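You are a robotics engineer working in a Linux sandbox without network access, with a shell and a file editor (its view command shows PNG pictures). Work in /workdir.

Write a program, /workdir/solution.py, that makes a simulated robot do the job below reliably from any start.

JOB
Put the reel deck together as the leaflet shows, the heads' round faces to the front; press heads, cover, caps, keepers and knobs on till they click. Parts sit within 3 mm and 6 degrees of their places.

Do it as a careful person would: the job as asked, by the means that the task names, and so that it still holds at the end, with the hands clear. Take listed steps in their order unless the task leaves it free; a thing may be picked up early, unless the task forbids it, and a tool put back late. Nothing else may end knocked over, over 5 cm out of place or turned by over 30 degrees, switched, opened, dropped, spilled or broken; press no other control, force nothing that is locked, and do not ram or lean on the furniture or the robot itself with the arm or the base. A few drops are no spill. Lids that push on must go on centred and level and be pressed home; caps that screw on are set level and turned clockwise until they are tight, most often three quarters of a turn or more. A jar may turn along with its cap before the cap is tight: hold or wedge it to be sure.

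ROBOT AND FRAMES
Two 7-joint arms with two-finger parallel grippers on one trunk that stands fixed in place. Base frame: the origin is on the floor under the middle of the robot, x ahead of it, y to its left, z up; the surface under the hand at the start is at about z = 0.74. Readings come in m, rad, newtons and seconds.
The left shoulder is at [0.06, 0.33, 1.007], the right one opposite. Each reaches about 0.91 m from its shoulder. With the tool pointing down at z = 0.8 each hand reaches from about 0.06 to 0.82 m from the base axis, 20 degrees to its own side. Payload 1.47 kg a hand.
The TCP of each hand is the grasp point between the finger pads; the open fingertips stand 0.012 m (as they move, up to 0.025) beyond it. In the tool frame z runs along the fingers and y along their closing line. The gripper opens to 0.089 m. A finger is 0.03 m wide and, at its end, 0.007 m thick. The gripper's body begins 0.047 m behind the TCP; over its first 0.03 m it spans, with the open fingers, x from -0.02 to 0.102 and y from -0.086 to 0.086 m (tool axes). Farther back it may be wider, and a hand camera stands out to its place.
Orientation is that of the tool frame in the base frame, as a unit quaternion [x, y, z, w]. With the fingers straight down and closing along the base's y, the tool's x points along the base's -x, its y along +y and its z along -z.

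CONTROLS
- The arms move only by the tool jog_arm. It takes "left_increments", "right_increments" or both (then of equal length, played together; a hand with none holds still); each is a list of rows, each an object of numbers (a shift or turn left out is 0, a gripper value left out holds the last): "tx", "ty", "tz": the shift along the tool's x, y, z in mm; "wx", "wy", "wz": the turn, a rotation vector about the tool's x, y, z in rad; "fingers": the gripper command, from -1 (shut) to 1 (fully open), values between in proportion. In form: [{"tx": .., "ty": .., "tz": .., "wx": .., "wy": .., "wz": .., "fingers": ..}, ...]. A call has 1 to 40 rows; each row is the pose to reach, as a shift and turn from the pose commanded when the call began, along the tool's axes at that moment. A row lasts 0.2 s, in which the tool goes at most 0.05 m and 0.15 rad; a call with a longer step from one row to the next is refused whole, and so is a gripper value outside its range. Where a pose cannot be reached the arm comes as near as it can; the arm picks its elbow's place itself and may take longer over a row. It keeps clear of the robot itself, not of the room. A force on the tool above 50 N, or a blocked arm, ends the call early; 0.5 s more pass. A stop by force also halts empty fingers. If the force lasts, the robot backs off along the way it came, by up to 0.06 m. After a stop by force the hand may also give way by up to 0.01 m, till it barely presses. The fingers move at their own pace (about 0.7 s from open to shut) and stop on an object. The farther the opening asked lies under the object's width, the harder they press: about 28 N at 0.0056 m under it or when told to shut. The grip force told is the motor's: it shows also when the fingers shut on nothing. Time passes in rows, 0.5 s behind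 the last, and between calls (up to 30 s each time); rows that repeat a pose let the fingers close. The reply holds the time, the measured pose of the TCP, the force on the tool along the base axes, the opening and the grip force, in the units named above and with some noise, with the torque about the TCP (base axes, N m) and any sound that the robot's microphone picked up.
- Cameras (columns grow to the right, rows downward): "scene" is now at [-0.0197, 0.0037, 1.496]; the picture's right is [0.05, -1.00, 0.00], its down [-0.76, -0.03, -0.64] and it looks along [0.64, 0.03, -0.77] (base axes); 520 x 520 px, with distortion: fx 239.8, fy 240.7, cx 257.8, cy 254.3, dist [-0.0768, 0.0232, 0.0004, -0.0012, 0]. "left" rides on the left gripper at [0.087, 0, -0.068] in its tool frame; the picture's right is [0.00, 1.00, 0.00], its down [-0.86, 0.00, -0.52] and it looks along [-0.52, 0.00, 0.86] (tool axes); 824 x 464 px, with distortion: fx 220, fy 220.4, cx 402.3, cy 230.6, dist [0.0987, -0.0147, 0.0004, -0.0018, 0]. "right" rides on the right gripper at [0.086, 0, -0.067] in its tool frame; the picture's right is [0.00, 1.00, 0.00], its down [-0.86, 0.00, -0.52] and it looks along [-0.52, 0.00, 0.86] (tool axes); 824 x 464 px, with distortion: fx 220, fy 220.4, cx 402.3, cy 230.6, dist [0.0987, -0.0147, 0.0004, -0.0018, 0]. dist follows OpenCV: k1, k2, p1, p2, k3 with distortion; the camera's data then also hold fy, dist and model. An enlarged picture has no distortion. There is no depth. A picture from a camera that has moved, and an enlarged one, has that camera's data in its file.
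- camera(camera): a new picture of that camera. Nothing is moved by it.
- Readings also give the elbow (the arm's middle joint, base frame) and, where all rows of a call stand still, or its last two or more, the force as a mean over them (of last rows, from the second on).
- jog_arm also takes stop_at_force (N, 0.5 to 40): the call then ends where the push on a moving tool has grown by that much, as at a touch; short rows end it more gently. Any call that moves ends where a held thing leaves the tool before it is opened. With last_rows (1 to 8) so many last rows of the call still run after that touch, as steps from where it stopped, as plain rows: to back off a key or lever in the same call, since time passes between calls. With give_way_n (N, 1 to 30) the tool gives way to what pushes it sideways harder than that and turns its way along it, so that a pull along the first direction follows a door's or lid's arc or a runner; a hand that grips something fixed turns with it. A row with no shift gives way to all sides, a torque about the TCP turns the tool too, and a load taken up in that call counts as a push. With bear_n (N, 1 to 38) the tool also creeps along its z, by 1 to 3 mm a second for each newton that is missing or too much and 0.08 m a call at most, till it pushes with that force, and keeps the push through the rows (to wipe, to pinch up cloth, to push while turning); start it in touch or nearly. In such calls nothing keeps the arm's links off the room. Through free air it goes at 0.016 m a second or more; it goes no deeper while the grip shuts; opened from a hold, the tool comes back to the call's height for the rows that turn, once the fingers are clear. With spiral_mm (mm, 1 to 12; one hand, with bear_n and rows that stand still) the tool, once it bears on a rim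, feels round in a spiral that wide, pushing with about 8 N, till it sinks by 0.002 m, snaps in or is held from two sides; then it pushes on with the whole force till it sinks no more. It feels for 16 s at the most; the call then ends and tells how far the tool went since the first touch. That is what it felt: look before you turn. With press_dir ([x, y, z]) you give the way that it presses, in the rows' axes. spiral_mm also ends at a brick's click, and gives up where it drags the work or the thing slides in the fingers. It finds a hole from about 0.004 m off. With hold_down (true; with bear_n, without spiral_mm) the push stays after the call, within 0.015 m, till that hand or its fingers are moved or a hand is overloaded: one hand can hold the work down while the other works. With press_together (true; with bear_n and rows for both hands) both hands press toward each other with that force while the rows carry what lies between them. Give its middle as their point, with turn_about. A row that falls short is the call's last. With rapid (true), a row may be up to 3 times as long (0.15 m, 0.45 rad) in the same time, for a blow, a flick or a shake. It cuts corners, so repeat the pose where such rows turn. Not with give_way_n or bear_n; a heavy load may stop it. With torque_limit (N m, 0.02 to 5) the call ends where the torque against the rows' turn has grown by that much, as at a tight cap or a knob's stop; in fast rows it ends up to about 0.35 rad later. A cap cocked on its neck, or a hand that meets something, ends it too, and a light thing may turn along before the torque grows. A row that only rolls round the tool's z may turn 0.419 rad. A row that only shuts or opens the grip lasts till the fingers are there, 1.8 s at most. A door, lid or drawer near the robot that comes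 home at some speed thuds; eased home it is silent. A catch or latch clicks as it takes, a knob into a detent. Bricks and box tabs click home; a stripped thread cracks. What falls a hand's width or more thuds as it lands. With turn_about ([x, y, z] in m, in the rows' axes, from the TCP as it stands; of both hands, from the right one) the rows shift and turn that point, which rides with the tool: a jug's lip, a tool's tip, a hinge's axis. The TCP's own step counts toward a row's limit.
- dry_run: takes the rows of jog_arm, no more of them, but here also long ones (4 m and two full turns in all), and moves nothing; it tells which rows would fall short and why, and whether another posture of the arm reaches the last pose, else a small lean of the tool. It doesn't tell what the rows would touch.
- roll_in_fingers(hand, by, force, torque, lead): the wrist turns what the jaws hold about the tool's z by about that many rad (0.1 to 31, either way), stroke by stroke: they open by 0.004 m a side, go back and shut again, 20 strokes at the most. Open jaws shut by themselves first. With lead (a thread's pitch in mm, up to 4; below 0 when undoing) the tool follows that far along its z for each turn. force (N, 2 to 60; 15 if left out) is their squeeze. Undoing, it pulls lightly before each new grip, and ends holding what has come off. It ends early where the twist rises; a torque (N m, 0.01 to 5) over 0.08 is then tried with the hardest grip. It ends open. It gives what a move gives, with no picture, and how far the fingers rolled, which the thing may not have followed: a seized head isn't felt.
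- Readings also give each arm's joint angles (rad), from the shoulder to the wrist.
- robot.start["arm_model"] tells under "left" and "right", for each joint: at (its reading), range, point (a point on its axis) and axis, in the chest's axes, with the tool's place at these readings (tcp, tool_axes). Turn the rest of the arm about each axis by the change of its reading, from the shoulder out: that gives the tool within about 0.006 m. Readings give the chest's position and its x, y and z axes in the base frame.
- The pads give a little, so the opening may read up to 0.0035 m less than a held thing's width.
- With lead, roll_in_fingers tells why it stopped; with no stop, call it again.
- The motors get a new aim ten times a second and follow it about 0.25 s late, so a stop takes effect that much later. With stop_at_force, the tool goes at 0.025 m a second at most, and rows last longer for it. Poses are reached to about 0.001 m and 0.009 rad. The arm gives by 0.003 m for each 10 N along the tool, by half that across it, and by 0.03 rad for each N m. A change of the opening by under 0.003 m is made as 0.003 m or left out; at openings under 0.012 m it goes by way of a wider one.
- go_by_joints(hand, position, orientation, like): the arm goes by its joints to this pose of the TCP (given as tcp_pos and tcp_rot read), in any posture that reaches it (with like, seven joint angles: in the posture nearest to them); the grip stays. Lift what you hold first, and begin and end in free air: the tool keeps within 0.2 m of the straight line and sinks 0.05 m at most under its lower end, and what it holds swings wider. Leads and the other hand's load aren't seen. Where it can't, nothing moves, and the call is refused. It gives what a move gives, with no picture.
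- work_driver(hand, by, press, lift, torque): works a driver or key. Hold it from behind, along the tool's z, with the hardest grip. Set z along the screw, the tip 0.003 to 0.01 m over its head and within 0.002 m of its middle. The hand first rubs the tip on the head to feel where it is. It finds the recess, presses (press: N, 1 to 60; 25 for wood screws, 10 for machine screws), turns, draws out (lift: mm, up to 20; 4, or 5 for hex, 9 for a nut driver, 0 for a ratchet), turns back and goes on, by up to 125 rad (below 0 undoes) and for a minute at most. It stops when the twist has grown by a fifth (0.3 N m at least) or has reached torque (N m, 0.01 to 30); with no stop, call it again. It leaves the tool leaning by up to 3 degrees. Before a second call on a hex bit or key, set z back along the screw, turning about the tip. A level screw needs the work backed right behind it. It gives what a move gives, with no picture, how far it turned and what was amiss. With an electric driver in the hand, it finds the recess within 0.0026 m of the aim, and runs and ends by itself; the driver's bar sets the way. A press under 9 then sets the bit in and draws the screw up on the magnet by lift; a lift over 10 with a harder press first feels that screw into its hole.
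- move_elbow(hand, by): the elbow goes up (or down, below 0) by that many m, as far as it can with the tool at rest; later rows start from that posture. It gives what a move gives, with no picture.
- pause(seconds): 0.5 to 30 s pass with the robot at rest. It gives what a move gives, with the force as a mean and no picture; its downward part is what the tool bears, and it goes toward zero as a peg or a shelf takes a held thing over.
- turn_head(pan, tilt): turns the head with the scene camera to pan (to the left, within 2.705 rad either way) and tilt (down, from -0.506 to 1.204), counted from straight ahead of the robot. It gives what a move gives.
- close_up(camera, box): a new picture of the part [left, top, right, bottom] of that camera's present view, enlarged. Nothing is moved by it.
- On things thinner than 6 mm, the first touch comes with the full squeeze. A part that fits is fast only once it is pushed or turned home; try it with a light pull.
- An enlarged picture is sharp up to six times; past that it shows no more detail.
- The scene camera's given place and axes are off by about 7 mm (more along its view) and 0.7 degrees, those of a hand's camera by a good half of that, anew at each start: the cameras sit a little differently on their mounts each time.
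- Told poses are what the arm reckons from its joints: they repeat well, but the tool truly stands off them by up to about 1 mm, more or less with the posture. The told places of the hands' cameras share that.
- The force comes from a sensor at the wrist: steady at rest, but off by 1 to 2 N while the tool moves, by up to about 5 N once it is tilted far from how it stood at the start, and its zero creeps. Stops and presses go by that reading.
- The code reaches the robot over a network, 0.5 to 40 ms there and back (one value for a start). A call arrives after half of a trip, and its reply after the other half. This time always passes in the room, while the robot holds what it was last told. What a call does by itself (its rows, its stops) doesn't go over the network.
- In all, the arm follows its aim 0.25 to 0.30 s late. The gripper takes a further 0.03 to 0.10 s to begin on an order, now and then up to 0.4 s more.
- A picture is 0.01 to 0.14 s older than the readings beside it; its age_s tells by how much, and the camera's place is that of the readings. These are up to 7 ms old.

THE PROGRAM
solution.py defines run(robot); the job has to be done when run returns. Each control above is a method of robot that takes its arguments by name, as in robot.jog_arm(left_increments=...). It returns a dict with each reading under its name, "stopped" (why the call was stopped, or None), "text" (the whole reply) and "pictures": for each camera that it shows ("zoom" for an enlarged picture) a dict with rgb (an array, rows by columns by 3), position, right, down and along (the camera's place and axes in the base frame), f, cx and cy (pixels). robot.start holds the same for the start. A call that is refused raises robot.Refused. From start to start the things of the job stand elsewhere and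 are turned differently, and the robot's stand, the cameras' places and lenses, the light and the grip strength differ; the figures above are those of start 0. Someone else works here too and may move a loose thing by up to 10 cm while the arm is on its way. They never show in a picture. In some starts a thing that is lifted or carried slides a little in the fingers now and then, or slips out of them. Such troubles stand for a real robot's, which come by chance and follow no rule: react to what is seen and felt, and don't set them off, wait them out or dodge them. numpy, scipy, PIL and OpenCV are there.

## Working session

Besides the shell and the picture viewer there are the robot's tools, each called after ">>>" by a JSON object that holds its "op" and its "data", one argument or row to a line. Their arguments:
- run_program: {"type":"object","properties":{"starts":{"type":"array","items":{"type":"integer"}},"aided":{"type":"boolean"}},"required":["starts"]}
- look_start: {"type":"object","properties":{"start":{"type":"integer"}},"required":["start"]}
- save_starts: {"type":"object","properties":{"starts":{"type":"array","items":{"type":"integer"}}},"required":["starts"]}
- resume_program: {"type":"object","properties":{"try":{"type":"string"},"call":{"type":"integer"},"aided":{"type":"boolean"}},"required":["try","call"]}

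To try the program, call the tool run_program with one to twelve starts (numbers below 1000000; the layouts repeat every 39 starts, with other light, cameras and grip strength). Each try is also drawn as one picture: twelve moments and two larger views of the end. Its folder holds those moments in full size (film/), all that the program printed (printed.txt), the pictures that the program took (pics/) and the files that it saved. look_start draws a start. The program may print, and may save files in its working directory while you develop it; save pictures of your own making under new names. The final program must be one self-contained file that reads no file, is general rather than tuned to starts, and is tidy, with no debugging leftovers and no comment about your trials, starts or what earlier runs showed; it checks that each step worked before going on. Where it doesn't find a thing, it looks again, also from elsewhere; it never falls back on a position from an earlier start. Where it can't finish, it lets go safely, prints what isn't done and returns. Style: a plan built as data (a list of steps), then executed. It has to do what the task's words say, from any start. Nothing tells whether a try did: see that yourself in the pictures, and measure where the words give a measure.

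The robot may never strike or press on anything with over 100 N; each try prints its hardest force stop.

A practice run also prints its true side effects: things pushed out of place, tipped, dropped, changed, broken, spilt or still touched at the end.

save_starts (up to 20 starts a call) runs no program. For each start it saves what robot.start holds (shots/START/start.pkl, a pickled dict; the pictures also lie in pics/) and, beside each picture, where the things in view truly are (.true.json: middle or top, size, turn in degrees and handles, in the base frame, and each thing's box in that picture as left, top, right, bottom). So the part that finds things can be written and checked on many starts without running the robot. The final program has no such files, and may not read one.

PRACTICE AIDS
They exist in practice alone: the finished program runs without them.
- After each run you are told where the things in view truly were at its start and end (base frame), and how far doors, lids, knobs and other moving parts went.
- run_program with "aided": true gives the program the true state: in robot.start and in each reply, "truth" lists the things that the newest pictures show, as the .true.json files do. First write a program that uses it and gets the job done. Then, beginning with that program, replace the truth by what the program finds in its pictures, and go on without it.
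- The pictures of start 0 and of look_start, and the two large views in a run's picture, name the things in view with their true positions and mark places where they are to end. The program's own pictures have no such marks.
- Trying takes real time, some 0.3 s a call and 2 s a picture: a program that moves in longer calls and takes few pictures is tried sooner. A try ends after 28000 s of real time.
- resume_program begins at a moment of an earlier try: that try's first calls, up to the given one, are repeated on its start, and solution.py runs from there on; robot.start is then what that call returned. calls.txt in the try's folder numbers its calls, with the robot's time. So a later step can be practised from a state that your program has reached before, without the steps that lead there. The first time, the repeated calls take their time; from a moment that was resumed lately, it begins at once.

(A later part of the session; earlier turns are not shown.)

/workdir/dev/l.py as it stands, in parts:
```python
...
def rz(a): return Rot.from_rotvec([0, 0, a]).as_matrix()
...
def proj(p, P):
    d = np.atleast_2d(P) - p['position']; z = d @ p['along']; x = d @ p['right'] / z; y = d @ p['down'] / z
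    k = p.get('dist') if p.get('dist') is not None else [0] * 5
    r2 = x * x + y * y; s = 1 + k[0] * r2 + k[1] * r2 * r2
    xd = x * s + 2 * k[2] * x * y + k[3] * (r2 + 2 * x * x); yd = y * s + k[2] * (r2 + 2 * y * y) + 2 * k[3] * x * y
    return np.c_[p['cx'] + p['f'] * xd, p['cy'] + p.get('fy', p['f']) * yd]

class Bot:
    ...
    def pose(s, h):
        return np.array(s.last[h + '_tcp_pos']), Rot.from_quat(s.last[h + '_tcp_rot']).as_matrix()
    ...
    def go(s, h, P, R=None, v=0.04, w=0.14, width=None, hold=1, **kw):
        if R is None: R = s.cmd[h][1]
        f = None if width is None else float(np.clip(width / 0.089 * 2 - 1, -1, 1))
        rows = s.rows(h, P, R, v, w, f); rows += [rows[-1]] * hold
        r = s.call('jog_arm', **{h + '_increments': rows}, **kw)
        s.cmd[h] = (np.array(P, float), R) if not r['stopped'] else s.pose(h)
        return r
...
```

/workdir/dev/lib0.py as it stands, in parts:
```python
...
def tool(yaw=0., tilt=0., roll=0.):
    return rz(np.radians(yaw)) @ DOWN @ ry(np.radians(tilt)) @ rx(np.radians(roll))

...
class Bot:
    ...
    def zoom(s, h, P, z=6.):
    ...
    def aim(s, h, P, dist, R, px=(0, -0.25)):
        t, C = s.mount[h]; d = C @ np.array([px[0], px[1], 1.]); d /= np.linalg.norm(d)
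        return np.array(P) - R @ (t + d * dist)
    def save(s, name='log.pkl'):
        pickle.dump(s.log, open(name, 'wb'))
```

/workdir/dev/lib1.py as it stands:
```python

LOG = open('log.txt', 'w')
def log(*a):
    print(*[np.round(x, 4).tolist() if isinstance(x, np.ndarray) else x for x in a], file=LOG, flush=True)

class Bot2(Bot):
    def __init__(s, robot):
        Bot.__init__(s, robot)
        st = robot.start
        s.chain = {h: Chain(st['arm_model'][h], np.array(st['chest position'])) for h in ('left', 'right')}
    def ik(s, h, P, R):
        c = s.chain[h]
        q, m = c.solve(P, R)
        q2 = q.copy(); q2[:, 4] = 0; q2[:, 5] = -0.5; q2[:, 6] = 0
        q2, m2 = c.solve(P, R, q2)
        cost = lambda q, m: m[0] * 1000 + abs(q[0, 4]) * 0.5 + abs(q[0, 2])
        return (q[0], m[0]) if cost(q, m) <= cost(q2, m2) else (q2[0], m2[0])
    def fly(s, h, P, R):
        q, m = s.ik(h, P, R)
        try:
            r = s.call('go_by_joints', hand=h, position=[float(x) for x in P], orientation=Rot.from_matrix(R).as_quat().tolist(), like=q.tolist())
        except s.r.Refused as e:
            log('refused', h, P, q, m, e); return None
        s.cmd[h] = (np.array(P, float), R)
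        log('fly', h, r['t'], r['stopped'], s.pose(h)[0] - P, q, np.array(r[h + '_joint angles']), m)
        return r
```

>>> {"op": "run_program", "data": {
  "starts": [0]
}}

```text
start 0: the program crashed; ended at 45 s after 43 calls; force stops 0; side effects: none; picture: runs/006_start0/film.png
truly, at the start (base frame, m): reel deck middle [0.591, 0.015, 0.792], turned -90.0 degrees; reel platter middle [0.656, 0.218, 0.755], turned -180.0 degrees; full reel middle [0.645, 0.369, 0.76], turned -92.0 degrees; guide roller middle [0.487, 0.416, 0.756], turned -67.0 degrees; reel platter middle [0.686, -0.222, 0.755], turned -90.0 degrees; empty reel middle [0.652, -0.357, 0.76], turned -90.0 degrees; guide roller middle [0.639, 0.458, 0.752], turned 14.0 degrees; pinch roller middle [0.478, 0.231, 0.756], turned -172.0 degrees; reel keeper middle [0.591, 0.27, 0.758], turned -86.0 degrees; black knob middle [0.514, 0.295, 0.758], turned 144.0 degrees; reel keeper middle [0.57, -0.187, 0.758], turned 86.0 degrees; black knob middle [0.436, 0.452, 0.758], turned -9.0 degrees; roller cap middle [0.499, 0.332, 0.755], turned -12.0 degrees; roller cap middle [0.526, 0.383, 0.755], turned -85.0 degrees; roller cap middle [0.524, 0.449, 0.755], turned -3.0 degrees; erase head middle [0.534, -0.384, 0.758], turned -173.0 degrees
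truly, at the end (base frame, m): reel deck middle [0.591, 0.015, 0.792], turned -90.0 degrees; reel platter middle [0.656, 0.218, 0.755], turned -180.0 degrees; full reel middle [0.645, 0.369, 0.76], turned -92.0 degrees; guide roller middle [0.487, 0.416, 0.756], turned -67.0 degrees; reel platter middle [0.686, -0.222, 0.755], turned -90.0 degrees; empty reel middle [0.652, -0.357, 0.76], turned -90.0 degrees; guide roller middle [0.639, 0.458, 0.752], turned 14.0 degrees; pinch roller middle [0.478, 0.231, 0.756], turned -172.0 degrees; reel keeper middle [0.591, 0.27, 0.758], turned -86.0 degrees; black knob middle [0.514, 0.295, 0.758], turned 144.0 degrees; reel keeper middle [0.57, -0.187, 0.758], turned 86.0 degrees; black knob middle [0.436, 0.452, 0.758], turned -9.0 degrees; roller cap middle [0.499, 0.332, 0.755], turned -12.0 degrees; roller cap middle [0.526, 0.383, 0.755], turned -85.0 degrees; roller cap middle [0.524, 0.449, 0.755], turned -3.0 degrees; erase head middle [0.534, -0.384, 0.758], turned -173.0 degrees
Traceback (most recent call last):
  File "solution.py", line 162, in run
    T = {t['name']+str(i): np.array(t['centre']) for i,t in enumerate(robot.start['truth'])}
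                                                                      ~~~~~~~~~~~^^^^^^^^^
KeyError: 'truth'
```

```bash
cd /workdir; d=$(ls -d runs/* | tail -1); echo $d; cut -c1-230 $d/log.txt | head -20; grep -c refused $d/log.txt
```

```text
runs/006_start0
fly right 3.3 None [-0.0004, 0.0, -0.0001] [-0.7423, -0.5246, 0.0001, 2.2899, 0.0, 1.3763, -0.7422] [-0.761, -0.522, 0.014, 2.288, 0.007, 1.381, -0.749] 3.1577277561408265e-16
fly left 4.9 None [0.0004, -0.0002, -0.0003] [0.5533, 0.4572, -0.0, 1.4956, 0.0, 1.1889, -2.5884] [0.527, 0.463, 0.031, 1.489, -0.014, 1.196, -2.585] 3.427931239354766e-16
fly left 7.4 None [-0.0002, 0.0001, 0.0] [0.4412, 0.5461, 0.0172, 1.3599, 0.1623, 1.2961, -1.9491] [0.45, 0.541, 0.005, 1.367, 0.171, 1.29, -1.957] 6.714511687416974e-15
fly left 10.2 None [0.0001, -0.0, -0.0001] [0.5566, 0.4839, 0.0, 1.4551, 0.0, 1.2027, -1.0143] [0.559, 0.48, -0.003, 1.461, 0.002, 1.196, -1.014] 1.760027449098446e-16
fly left 12.8 None [0.0001, 0.0004, 0.0007] [0.5024, 0.1427, 0.0069, 2.1387, 0.1835, 0.5308, -0.4194] [0.567, 0.14, -0.061, 2.14, 0.204, 0.531, -0.431] 2.853175252768223e-14
fly left 16.0 None [0.0003, 0.0005, 0.0] [0.667, 0.1644, -0.0164, 2.0252, -0.3246, 0.6967, 0.8744] [0.707, 0.164, -0.059, 2.025, -0.312, 0.698, 0.862] 4.965124490014164e-15
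fly left 18.9 None [-0.0005, -0.0004, 0.0005] [0.7734, 0.0421, -0.0077, 2.3608, -1.3704, 0.5233, 1.9376] [0.878, 0.04, -0.113, 2.361, -1.363, 0.52, 1.936] 1.858508576550926e-12
fly left 21.8 None [-0.0002, -0.0003, -0.0001] [0.7767, 0.4308, -0.0334, 1.5914, -0.3712, 1.1332, 1.6928] [0.775, 0.433, -0.028, 1.588, -0.379, 1.138, 1.698] 5.881235745738481e-15
fly left 24.5 None [0.0002, 0.0004, -0.0009] [0.7331, 0.8746, -0.0337, 0.8309, -0.238, 1.6656, 2.2839] [0.749, 0.881, -0.07, 0.822, -0.211, 1.669, 2.272] 1.2127201381871876e-11
fly left 27.0 None [-0.0001, 0.0003, 0.0008] [0.7455, 0.4671, -0.2542, 1.4968, 0.1222, 1.1933, 2.8283] [0.74, 0.466, -0.25, 1.494, 0.12, 1.196, 2.829] 5.6094194939311554e-14
fly left 29.9 None [-0.0006, 0.0, -0.0005] [0.3636, 0.2924, 0.0191, 1.7467, 0.2791, 1.021, 1.8156] [0.37, 0.29, 0.014, 1.751, 0.276, 1.018, 1.817] 1.33650712423607e-15
fly left 32.8 None [-0.0002, -0.0003, 0.0] [0.9715, 0.5058, -0.0658, 1.6639, -0.7035, 1.1541, 1.3857] [0.965, 0.503, -0.059, 1.669, -0.707, 1.15, 1.389] 8.070475150061659e-15
fly left 37.0 None [-0.0002, 0.0004, 0.0003] [0.6023, 0.0545, 0.0199, 2.4008, 1.296, 0.0816, -0.765] [0.555, 0.052, 0.068, 2.405, 1.281, 0.079, -0.75] 1.5213952079805744e-07
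fly left 40.3 None [-0.0002, 0.0001, 0.0001] [0.0466, 0.3915, 0.0685, 1.9764, 1.0744, 1.0095, -2.1825] [0.045, 0.391, 0.07, 1.977, 1.077, 1.009, -2.182] 5.050537405310983e-15
fly left 43.7 None [0.0, 0.0001, 0.0005] [0.7693, 0.2129, -0.0208, 1.8959, -0.3911, 0.9073, -1.8199] [0.728, 0.211, 0.024, 1.895, -0.401, 0.909, -1.812] 1.80649335963573e-15
0
```

```bash
cd /workdir; cat > dev/e2.py <<'EOF'
def run(robot):
    b = Bot2(robot)
    b.fly('right', np.array([0.30,-0.55,1.05]), tool(180))
    T = {t['name']+str(i): np.array(t['centre']) for i,t in enumerate(robot.start['truth'])}
    T.update(rec=np.array([0.55,-0.243,0.758]), play=np.array([0.531,-0.277,0.765]), cover=np.array([0.448,-0.351,0.76]))
    def views(h, names, vs):
      for yaw,tilt in vs:
        for name in names:
            P=T[name]
            R=tool(yaw,tilt); big='reel p' in name or 'full' in name or 'cover' in name or 'empty' in name
            G=b.aim(h,P,0.2 if big else 0.17,R,(0,0.12))
            if b.fly(h,G,R):
                b.zoom(h,P,3 if big and 'platter' not in name else 6)['tag']=name
    views('left',['guide roller3','pinch roller7','reel keeper8','black knob9','roller cap12','guide roller6','reel platter1','full reel2'],[(30,-15),(150,25),(270,-15)])
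    b.fly('left', np.array([0.30,0.55,1.05]), tool(180))
    views('right',['erase head15','rec','play','cover','empty reel5'],[(-20,-15),(-100,-15),(180,25),(90,-15)])
    b.save()
EOF
cat dev/lib0.py dev/kin.py dev/lib1.py dev/e2.py > solution.py
```

```text
(no output)
```

>>> {"op": "run_program", "data": {
  "starts": [0],
  "aided": true
}}

```text
start 0: the program ran to its end; ended at 76 s after 90 calls; force stops 0; side effects: none; picture: runs/007_start0/film.png
truly, at the start (base frame, m): reel deck middle [0.591, 0.015, 0.792], turned -90.0 degrees; reel platter middle [0.656, 0.218, 0.755], turned -180.0 degrees; full reel middle [0.645, 0.369, 0.76], turned -92.0 degrees; guide roller middle [0.487, 0.416, 0.756], turned -67.0 degrees; reel platter middle [0.686, -0.222, 0.755], turned -90.0 degrees; empty reel middle [0.652, -0.357, 0.76], turned -90.0 degrees; guide roller middle [0.639, 0.458, 0.752], turned 14.0 degrees; pinch roller middle [0.478, 0.231, 0.756], turned -172.0 degrees; reel keeper middle [0.591, 0.27, 0.758], turned -86.0 degrees; black knob middle [0.514, 0.295, 0.758], turned 144.0 degrees; reel keeper middle [0.57, -0.187, 0.758], turned 86.0 degrees; black knob middle [0.436, 0.452, 0.758], turned -9.0 degrees; roller cap middle [0.499, 0.332, 0.755], turned -12.0 degrees; roller cap middle [0.526, 0.383, 0.755], turned -85.0 degrees; roller cap middle [0.524, 0.449, 0.755], turned -3.0 degrees; erase head middle [0.534, -0.384, 0.758], turned -173.0 degrees
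truly, at the end (base frame, m): reel deck middle [0.591, 0.015, 0.792], turned -90.0 degrees; reel platter middle [0.656, 0.218, 0.755], turned -180.0 degrees; full reel middle [0.645, 0.369, 0.76], turned -92.0 degrees; guide roller middle [0.487, 0.416, 0.756], turned -67.0 degrees; reel platter middle [0.686, -0.222, 0.755], turned -90.0 degrees; empty reel middle [0.652, -0.357, 0.76], turned -90.0 degrees; guide roller middle [0.639, 0.458, 0.752], turned 14.0 degrees; pinch roller middle [0.478, 0.231, 0.756], turned -172.0 degrees; reel keeper middle [0.591, 0.27, 0.758], turned -86.0 degrees; black knob middle [0.514, 0.295, 0.758], turned 144.0 degrees; reel keeper middle [0.57, -0.187, 0.758], turned 86.0 degrees; black knob middle [0.436, 0.452, 0.758], turned -9.0 degrees; roller cap middle [0.499, 0.332, 0.755], turned -12.0 degrees; roller cap middle [0.526, 0.383, 0.755], turned -85.0 degrees; roller cap middle [0.524, 0.449, 0.755], turned -3.0 degrees; erase head middle [0.534, -0.384, 0.758], turned -173.0 degrees
```

```bash
cd /workdir; d=$(ls -d runs/* | tail -1); echo $d; grep -c refused $d/log.txt; cat > t3.py <<'EOF'
import sys; sys.path.insert(0,'dev')
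from l import *
L=pickle.load(open(sys.argv[1]+'/log.pkl','rb'))
tags=[]
for p in L:
    if p['tag'] not in tags: tags.append(p['tag'])
def crop(p):
    im=p['rgb']; h,w=im.shape[:2]
    out=np.zeros((464,464,3),np.uint8); c=im[:464,w//2-232:w//2+232]; out[:c.shape[0],:c.shape[1]]=c
    return out[::-1,::-1]
rows=[np.hstack([crop(p) for p in L if p['tag']==t]) for t in tags[:6]]
cv2.imwrite('v/a.png',np.vstack([np.hstack(rows[i:i+2]) for i in (0,2,4)])[:,:,::-1])
rows=[np.hstack([crop(p) for p in L if p['tag']==t]) for t in tags[8:11]]
cv2.imwrite('v/b.png',np.vstack(rows)[:,:,::-1])
EOF
python3 t3.py $d
```

```text
runs/007_start0
0
```

View /workdir/v/a.png

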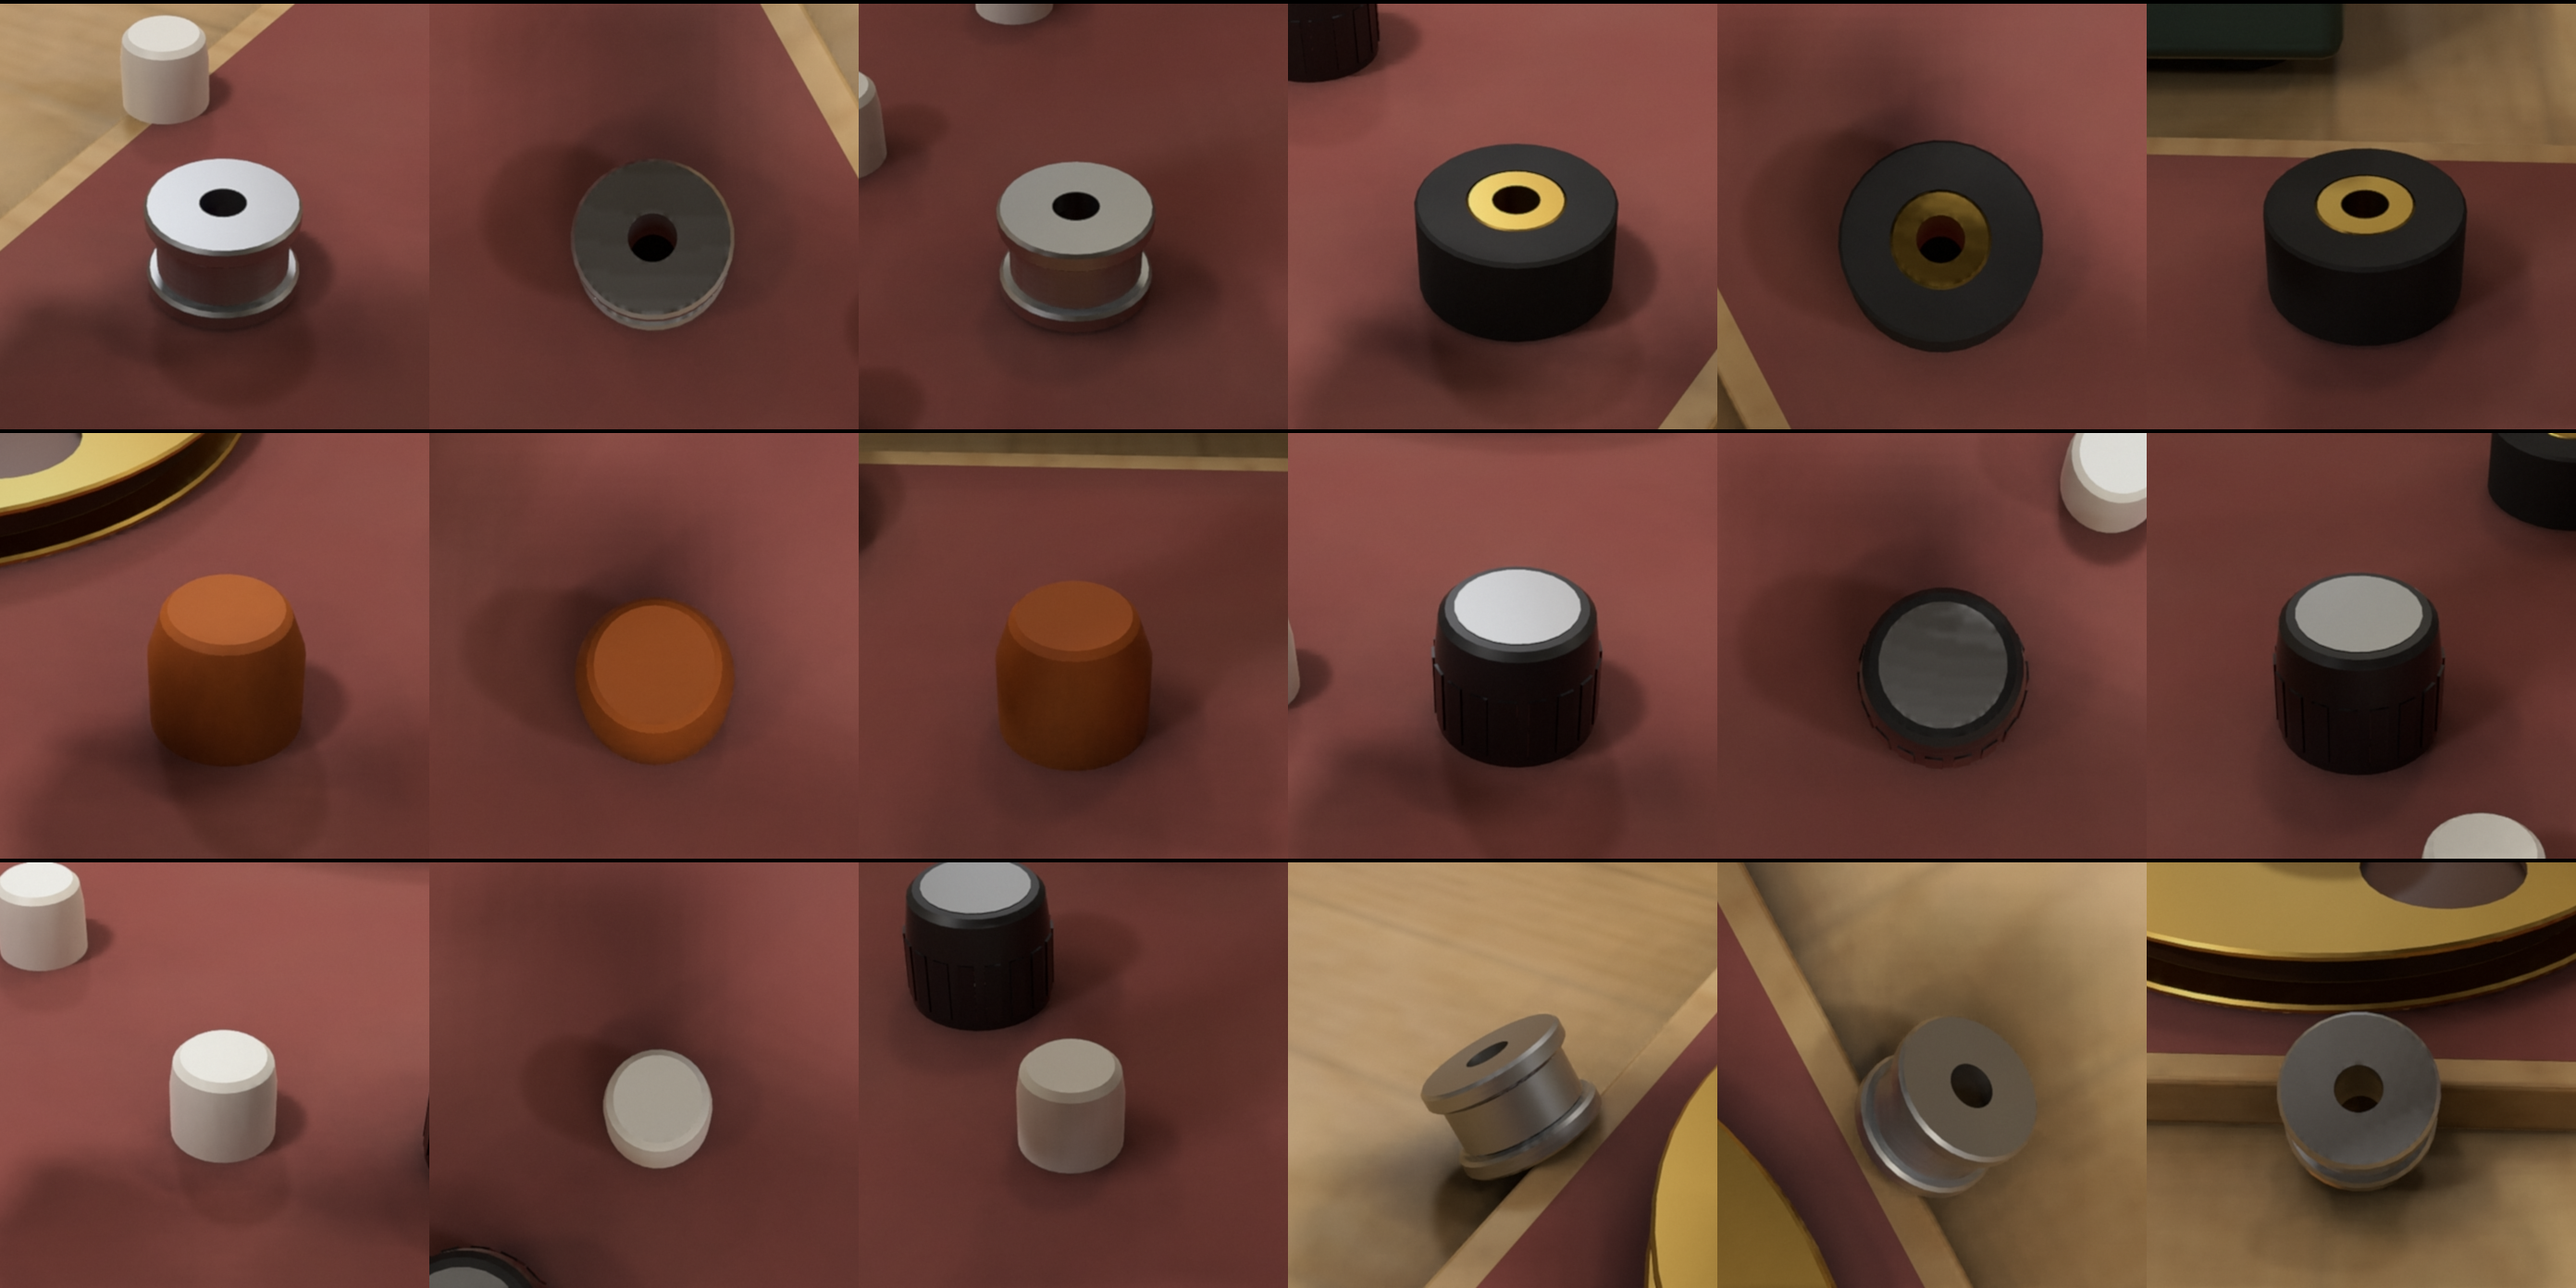

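View /workdir/v/b.png

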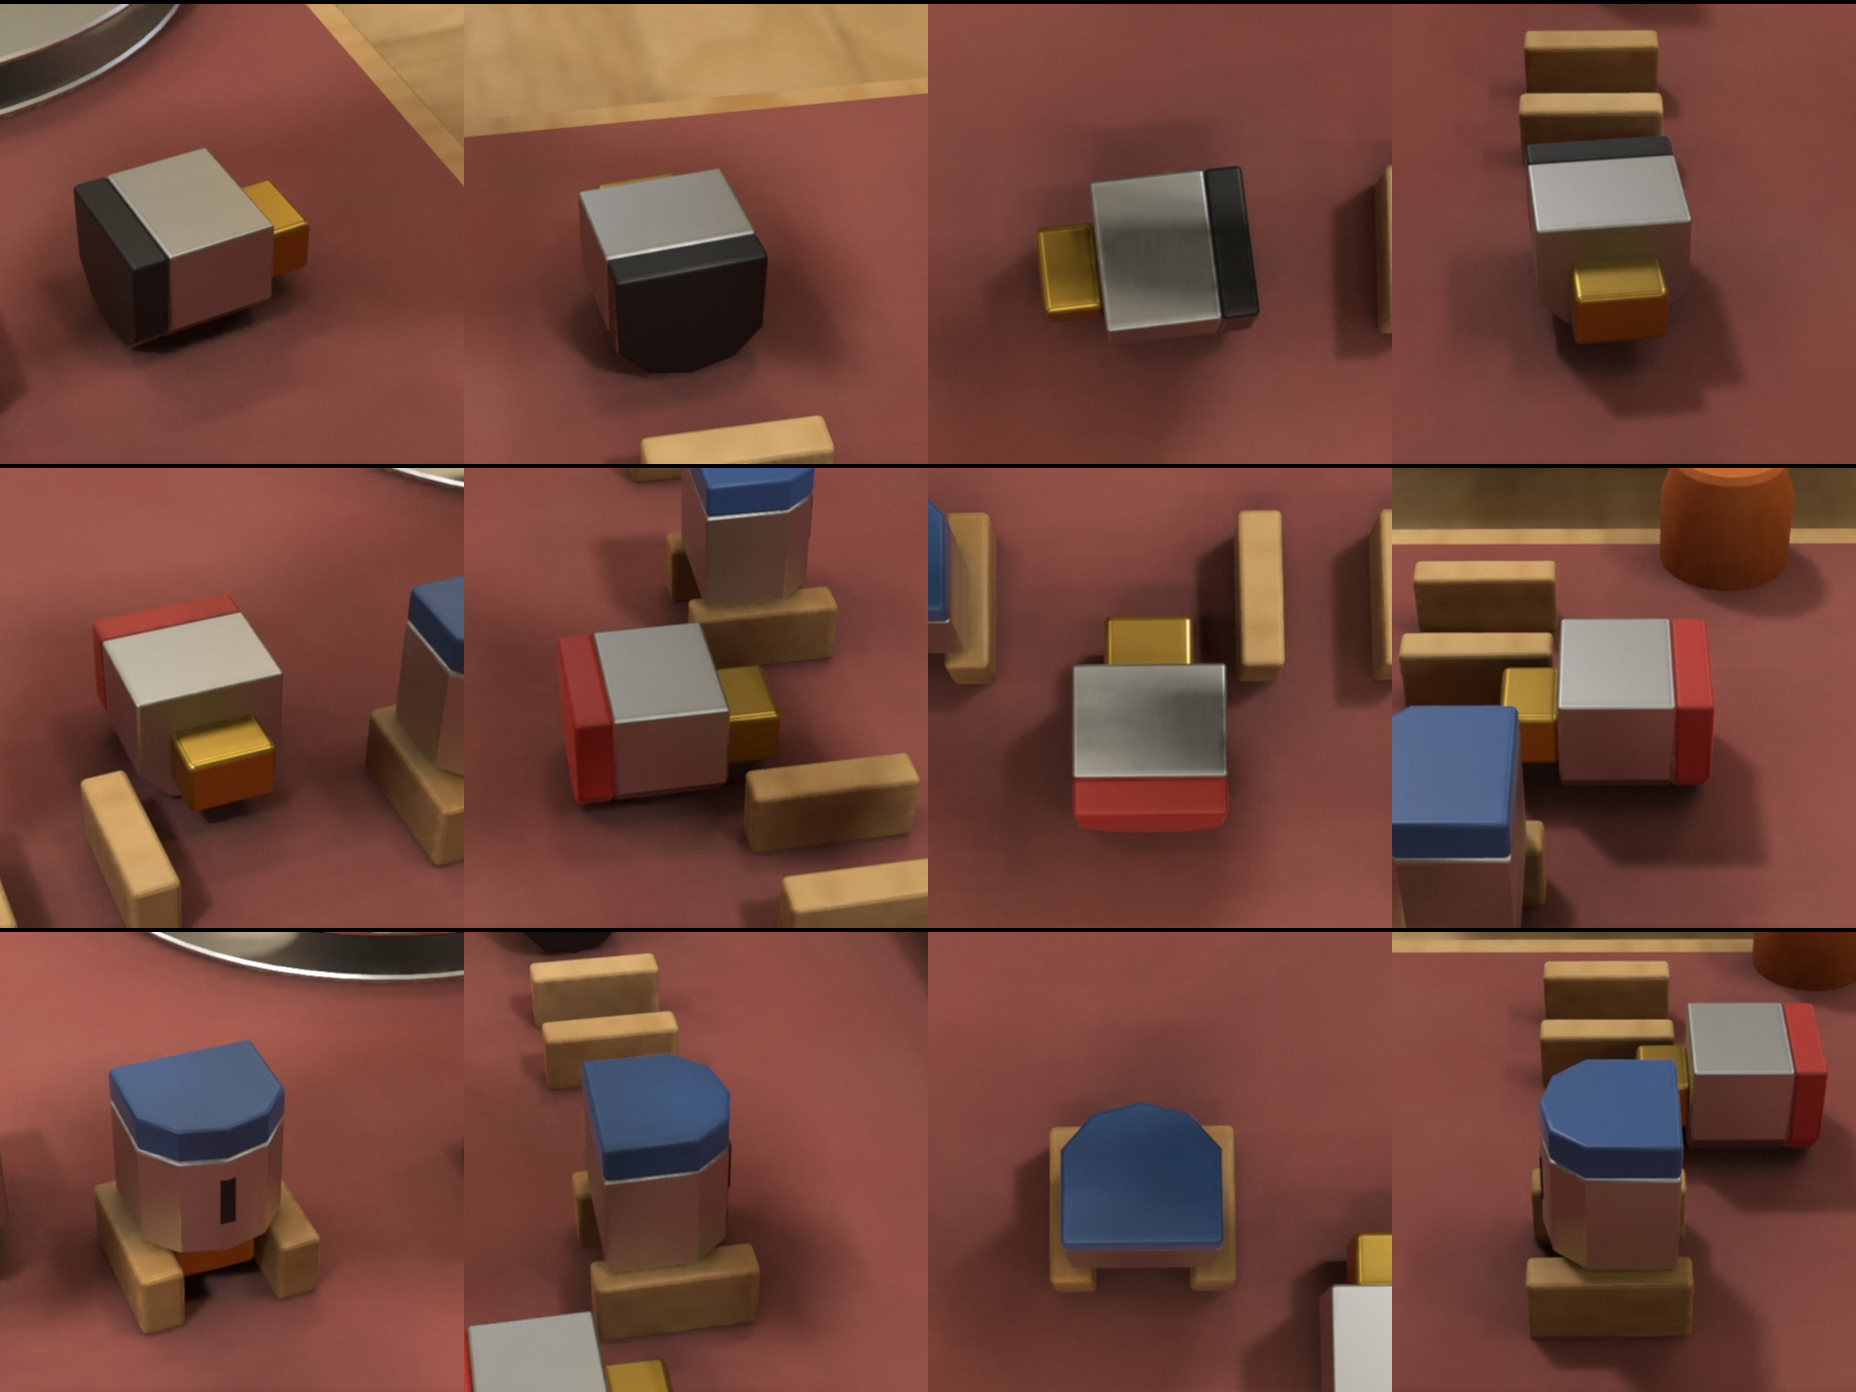

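```bash
cd /workdir
cat > ba.py <<'EOF'
import sys,glob,json; sys.path.insert(0,'dev')
from l import *
from scipy.optimize import least_squares
np.set_printoptions(precision=4,suppress=True,linewidth=150)
def load(d):
    out=[]
    for f in sorted(glob.glob(d+'/pics/*_zoom.json')):
        p={k:(np.array(v) if isinstance(v,list) else v) for k,v in json.load(open(f)).items()}
        p['rgb']=cv2.imread(f[:-4]+'png')[:,:,::-1]; out.append(p)
    return out
def fix(p,x):
    C=np.c_[p['right'],p['down'],p['along']]; C=Rot.from_matrix(C).as_matrix()
    C2=C@Rot.from_rotvec(x[3:6]).as_matrix()
    return dict(p,position=p['position']+C@x[:3],right=C2[:,0],down=C2[:,1],along=C2[:,2])
def back(p,uv,z):
    d=p['along']+np.outer((uv[:,0]-p['cx'])/p['f'],p['right'])+np.outer((uv[:,1]-p['cy'])/p['f'],p['down'])
    return p['position']+d*((z-p['position'][2])/d[:,2])[:,None]
def rect(p,z,x0=0.47,x1=0.71,y0=-0.145,y1=0.175,res=0.00025):
    X,Y=np.meshgrid(np.arange(x1,x0,-res),np.arange(y1,y0,-res),indexing='ij')
    uv=proj(p,np.c_[X.ravel(),Y.ravel(),np.full(X.size,z)]).astype(np.float32).reshape(*X.shape,2)
    return cv2.remap(np.ascontiguousarray(p['rgb']),uv[...,0],uv[...,1],cv2.INTER_CUBIC),uv
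if __name__=='__main__':
    L=load('runs/006_start0'); print(len(L))
    x=np.zeros(7); x[6]=0.785
    sift=cv2.SIFT_create(contrastThreshold=0.02)
    for it in range(3):
        F=[]
        for p in L:
            im,uv=rect(fix(p,x),x[6]); g=cv2.cvtColor(im,cv2.COLOR_RGB2GRAY)
            k,d=sift.detectAndCompute(g,None); xy=np.array([a.pt for a in k],np.float32)
            F.append((xy,d,cv2.remap(uv,xy[None,:,0],xy[None,:,1],cv2.INTER_LINEAR)[0]))
        M=[]
        for i in range(len(L)):
            for j in range(i):
                m=cv2.BFMatcher(crossCheck=True).match(F[i][1],F[j][1])
                a=np.array([(q.queryIdx,q.trainIdx) for q in m if q.distance<220])
                if len(a)<10: continue
                A,inl=cv2.estimateAffine2D(F[i][0][a[:,0]],F[j][0][a[:,1]],ransacReprojThreshold=2)
                if A is None or inl.sum()<12: continue
                a=a[inl[:,0]>0]; M.append((i,j,F[i][2][a[:,0]],F[j][2][a[:,1]]))
        def res(x):
            P=[fix(p,x) for p in L]
            return np.concatenate([(back(P[i],a,x[6])-back(P[j],b,x[6]))[:,:2].ravel() for i,j,a,b in M])*1000
        r=least_squares(res,x,loss='soft_l1',f_scale=0.3,x_scale=0.001); x=r.x
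        print(x,len(M),np.sqrt(np.mean(r.fun**2)))
    n=len(L)
    def res2(y):
        P=[fix(p,y) for p in L]
        for i,p in enumerate(P): p['position']=p['position']+y[7+3*i:10+3*i]
        return np.r_[np.concatenate([(back(P[i],a,y[6])-back(P[j],b,y[6]))[:,:2].ravel() for i,j,a,b in M])*1000, y[7:]*1000*0.5]
    r=least_squares(res2,np.r_[x,np.zeros(3*n)],loss='soft_l1',f_scale=0.3,x_scale=0.001); y=r.x
    print(y[:7],np.sqrt(np.mean(r.fun**2))); print(y[7:].reshape(-1,3).T*1000)
    P=[fix(p,y) for p in L]
    for i,p in enumerate(P): p['position']=p['position']+y[7+3*i:10+3*i]
    pickle.dump((P,y[:7]),open('cal0.pkl','wb'))
    ims=np.array([rect(p,y[6])[0] for p in P]).astype(float); ims[ims.sum(-1)==0]=np.nan
    cv2.imwrite('v/a.png',np.nan_to_num(np.nanmedian(ims,0))[:,:,::-1]*1.3)
EOF
python3 ba.py 2>&1 | grep -v Warn
```

```text
  cv2.imwrite('v/a.png',np.nan_to_num(np.nanmedian(ims,0))[:,:,::-1]*1.3)
[ WARN:0@25.903] global loadsave.cpp:1063 imwrite_ Unsupported depth image for selected encoder is fallbacked to CV_8U.
14
[-0.0013  0.0031 -0.0005  0.0016  0.013  -0.0131  0.7944] 91 0.29816221888265476
[-0.0012  0.0032 -0.0007  0.0019  0.0128 -0.013   0.7944] 91 0.2976283863604736
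[-0.0012  0.0032 -0.0008  0.0019  0.0129 -0.013   0.7944] 91 0.29613961129149446
[-0.0001 -0.0331  0.2191  0.003   0.0094 -0.0066  0.7896] 0.10773814567404334
[[  0.1322  -0.203   -0.5752   1.0388   0.2277   0.7382  -0.0549  -0.009   -0.0738  -0.2927  -1.3774  -0.9543   0.1431  11.9213]
 [ -0.0522  -0.1148   0.0021  -1.0629  -0.3128   0.4356   0.2916  -0.2659  -0.0012 -11.9209  -6.3478   6.9096   8.2461   3.7285]
 [ -0.0731  -0.2867  -0.0804  18.1476  -0.3625  -0.2062  -0.1591   0.1564  -0.318  -14.1856  16.8199  17.0393  16.3213 -13.8233]]
```

View /workdir/v/a.png

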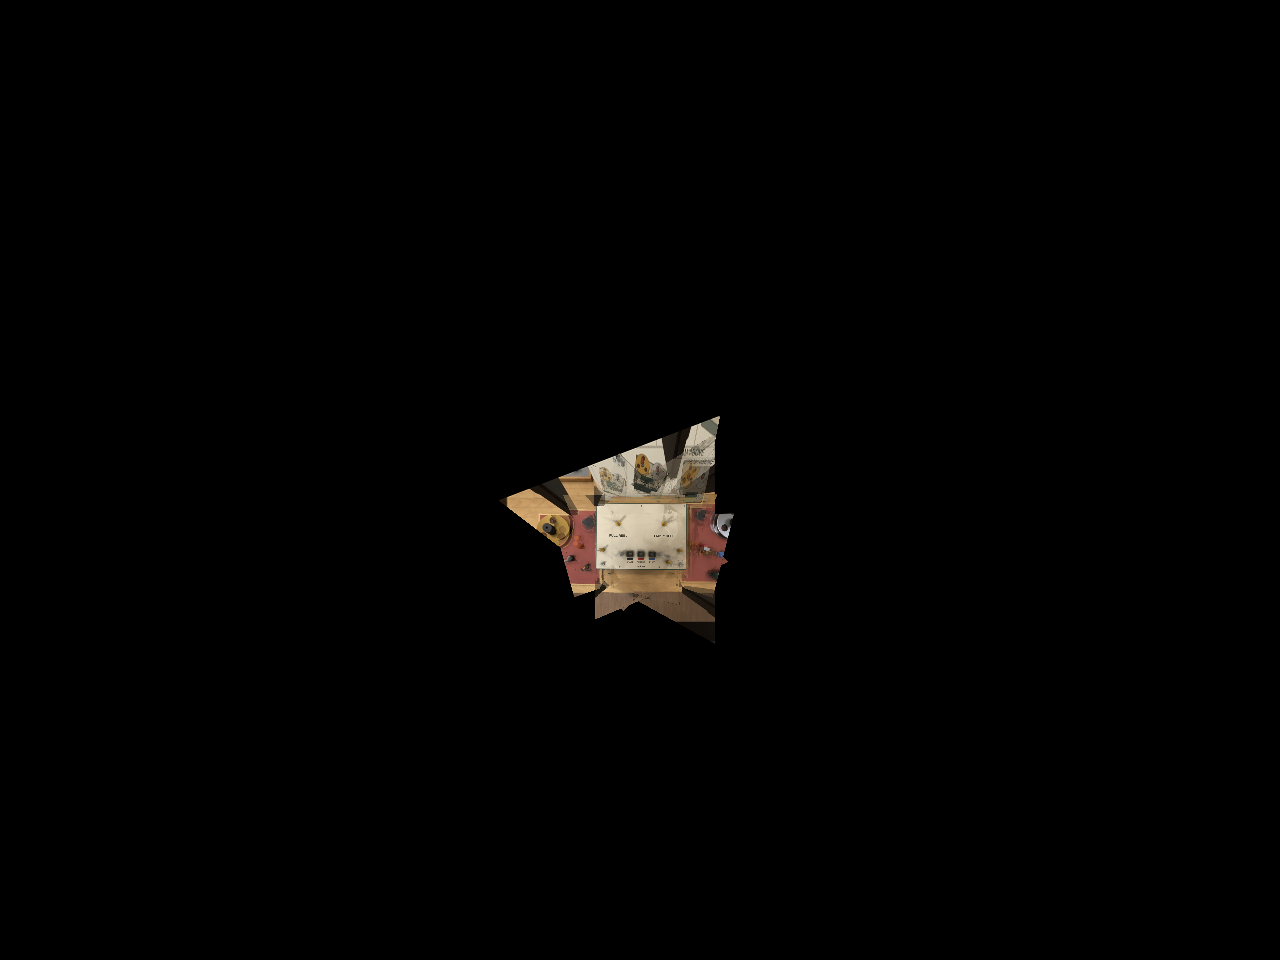

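```bash
cd /workdir; python3 - <<'EOF'
s=open('ba.py').read()
s=s.replace("np.concatenate([(back(P[i],a,x[6])-back(P[j],b,x[6]))[:,:2].ravel() for i,j,a,b in M])*1000\n","np.concatenate([np.r_[proj(P[j],back(P[i],a,x[6]))-b,proj(P[i],back(P[j],b,x[6]))-a].ravel() for i,j,a,b in M])\n")
s=s.replace("np.concatenate([(back(P[i],a,y[6])-back(P[j],b,y[6]))[:,:2].ravel() for i,j,a,b in M])*1000, y[7:]*1000*0.5]","np.concatenate([np.r_[proj(P[j],back(P[i],a,y[6]))-b,proj(P[i],back(P[j],b,y[6]))-a].ravel() for i,j,a,b in M]), y[7:]*1000*0.7]")
s=s.replace("range(3):\n        F","range(2):\n        F").replace("x[6]=0.785","x[6]=0.794").replace("f_scale=0.3","f_scale=0.5")
s=s.replace("np.nan_to_num(np.nanmedian(ims,0))[:,:,::-1]*1.3","np.clip(np.nan_to_num(np.nanmedian(ims,0))[:,:,::-1]*1.3,0,255).astype(np.uint8)")
open('ba.py','w').write(s)
EOF
python3 ba.py 2>&1 | grep -v Warn
```

```text
14
[-0.0013  0.0034 -0.0027  0.0014  0.0132 -0.0143  0.7945] 91 0.6539224980865802
[-0.0013  0.0034 -0.0025  0.0016  0.0131 -0.0142  0.7945] 91 0.6475593690334944
[-0.0006  0.0038 -0.0032  0.0028  0.0094 -0.0067  0.7945] 0.18871375934081558
[[ 0.0184 -0.0163 -0.3283  0.095  -0.2972  0.1621  0.0479  0.1314 -0.0032  0.1287 -0.0079 -0.0716  0.2193 -0.1142]
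 [-0.0328 -0.255  -0.1221 -0.1563  0.1951  0.3782 -0.1487 -0.003   0.0205 -0.1764 -0.1059  0.2715 -0.1123  0.3106]
 [ 0.012   0.1068  0.1602  0.0012 -0.1984 -0.2323 -0.0776  0.2352 -0.078   0.3434 -0.1998 -0.2191  0.4107 -0.2031]]
```

View /workdir/v/a.png

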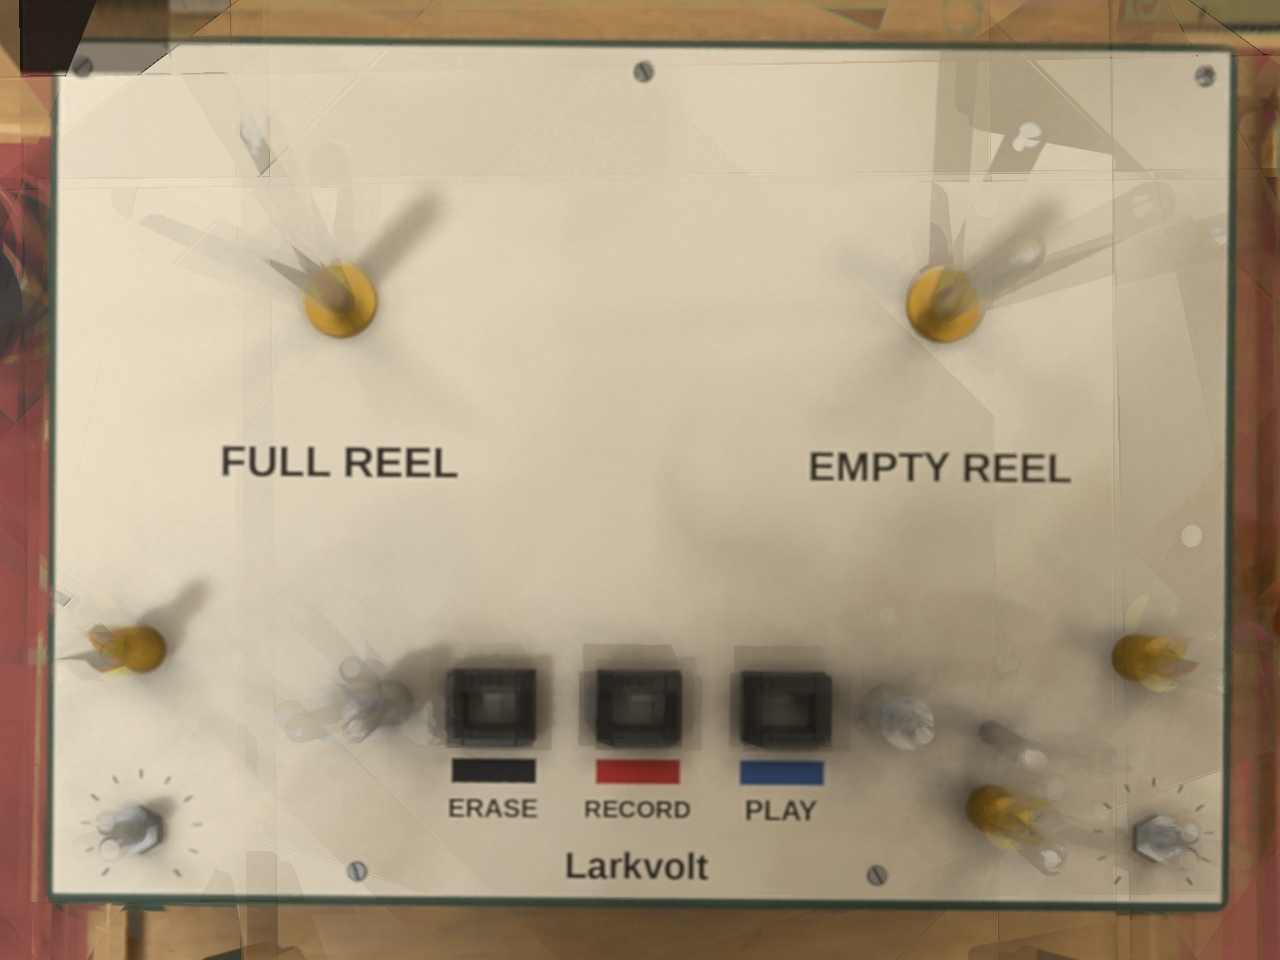

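```bash
cd /workdir
cat > t3.py <<'EOF'
import sys; sys.path.insert(0,'dev')
from l import *
L=pickle.load(open('runs/007_start0/log.pkl','rb'))
def g(t,i): 
    im=[p for p in L if p['tag']==t][i]['rgb']; out=np.zeros((464,824,3),np.uint8); out[:im.shape[0],:im.shape[1]]=im[:464]; return cv2.resize(out[::-1,::-1],None,fx=.75,fy=.75,interpolation=cv2.INTER_AREA)
cv2.imwrite('v/a.png',np.vstack([np.hstack([g('reel platter1',0),g('full reel2',0),g('empty reel5',0)]),np.hstack([g('cover',0),g('cover',1),g('cover',2)])])[:,:,::-1])
EOF
python3 t3.py
cat > dev/e3.py <<'EOF'
def run(robot):
    b = Bot2(robot)
    b.fly('right', np.array([0.30,-0.55,1.05]), tool(180))
    D=np.array([0.591,0.015,0.7945])
    def dk(x,y,z): return D+rz(-0.0075)@np.array([x,y,z])/1000
    T=dict(sp=dk(44,75,28),guide=dk(-44,125,18),sock=dk(-58,18,5),post=dk(-58,64,12),knob=dk(-89,127,8),pinch=dk(-75,-100,15))
    for yaw,tilt in [(10,-20),(80,-15),(170,25),(290,-15)]:
        for name,P in T.items():
            if name=='pinch' and yaw>200: yaw=340
            if name=='sp' and yaw==290: continue
            R=tool(yaw,tilt)
            if b.fly('left',b.aim('left',P,0.2 if name in('sp','pinch') else 0.18,R,(0,0.05)),R):
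                b.zoom('left',P,5 if name in('sp','pinch') else 6)['tag']=name
    # right hand calibration views
    b.fly('left', np.array([0.30,0.55,1.05]), tool(180))
    for yaw,tilt,roll,dist in [(0,0,0,.24),(-45,10,0,.24),(-90,0,0,.24),(-135,20,0,.22),(180,20,0,.24),(180,45,0,.24),(-225,20,0,.24),(-270,10,0,.24),(45,0,0,.24),(180,30,-25,.22),(-90,50,0,.22),(-20,-20,0,.26)]:
        R = tool(yaw,tilt,roll)
        if b.fly('right', b.aim('right', D-[.015,0,0], dist, R, (0,-0.15)), R):
            b.zoom('right', D-[.015,0,0], 2.3)['tag']='cal'
    # gripper seen by the other hand and by its own camera
    G=np.array([0.50,0.02,0.98])
    R=tool(-90,0); b.fly('right',G+[0,-0.30,0.0],R)
    R=tool(-90,0)
    for yaw in (180,90):
        b.fly('left',G,tool(yaw,0))
        for w in (0.089,0.06,0.035,0.02,0.0):
            b.go('left',G,width=w,hold=5)
            p=b.zoom('right',G+[0,0,0.05],2.2); p['tag']='grip'; p['other']=b.pose('left'); p['ow']=b.last['left_width']
            if yaw==180: b.zoom('left',G+[0,0,-0.01],2.0)['tag']='own'
    b.save()
EOF
cat dev/lib0.py dev/kin.py dev/lib1.py dev/e3.py > solution.py
```

```text
(no output)
```

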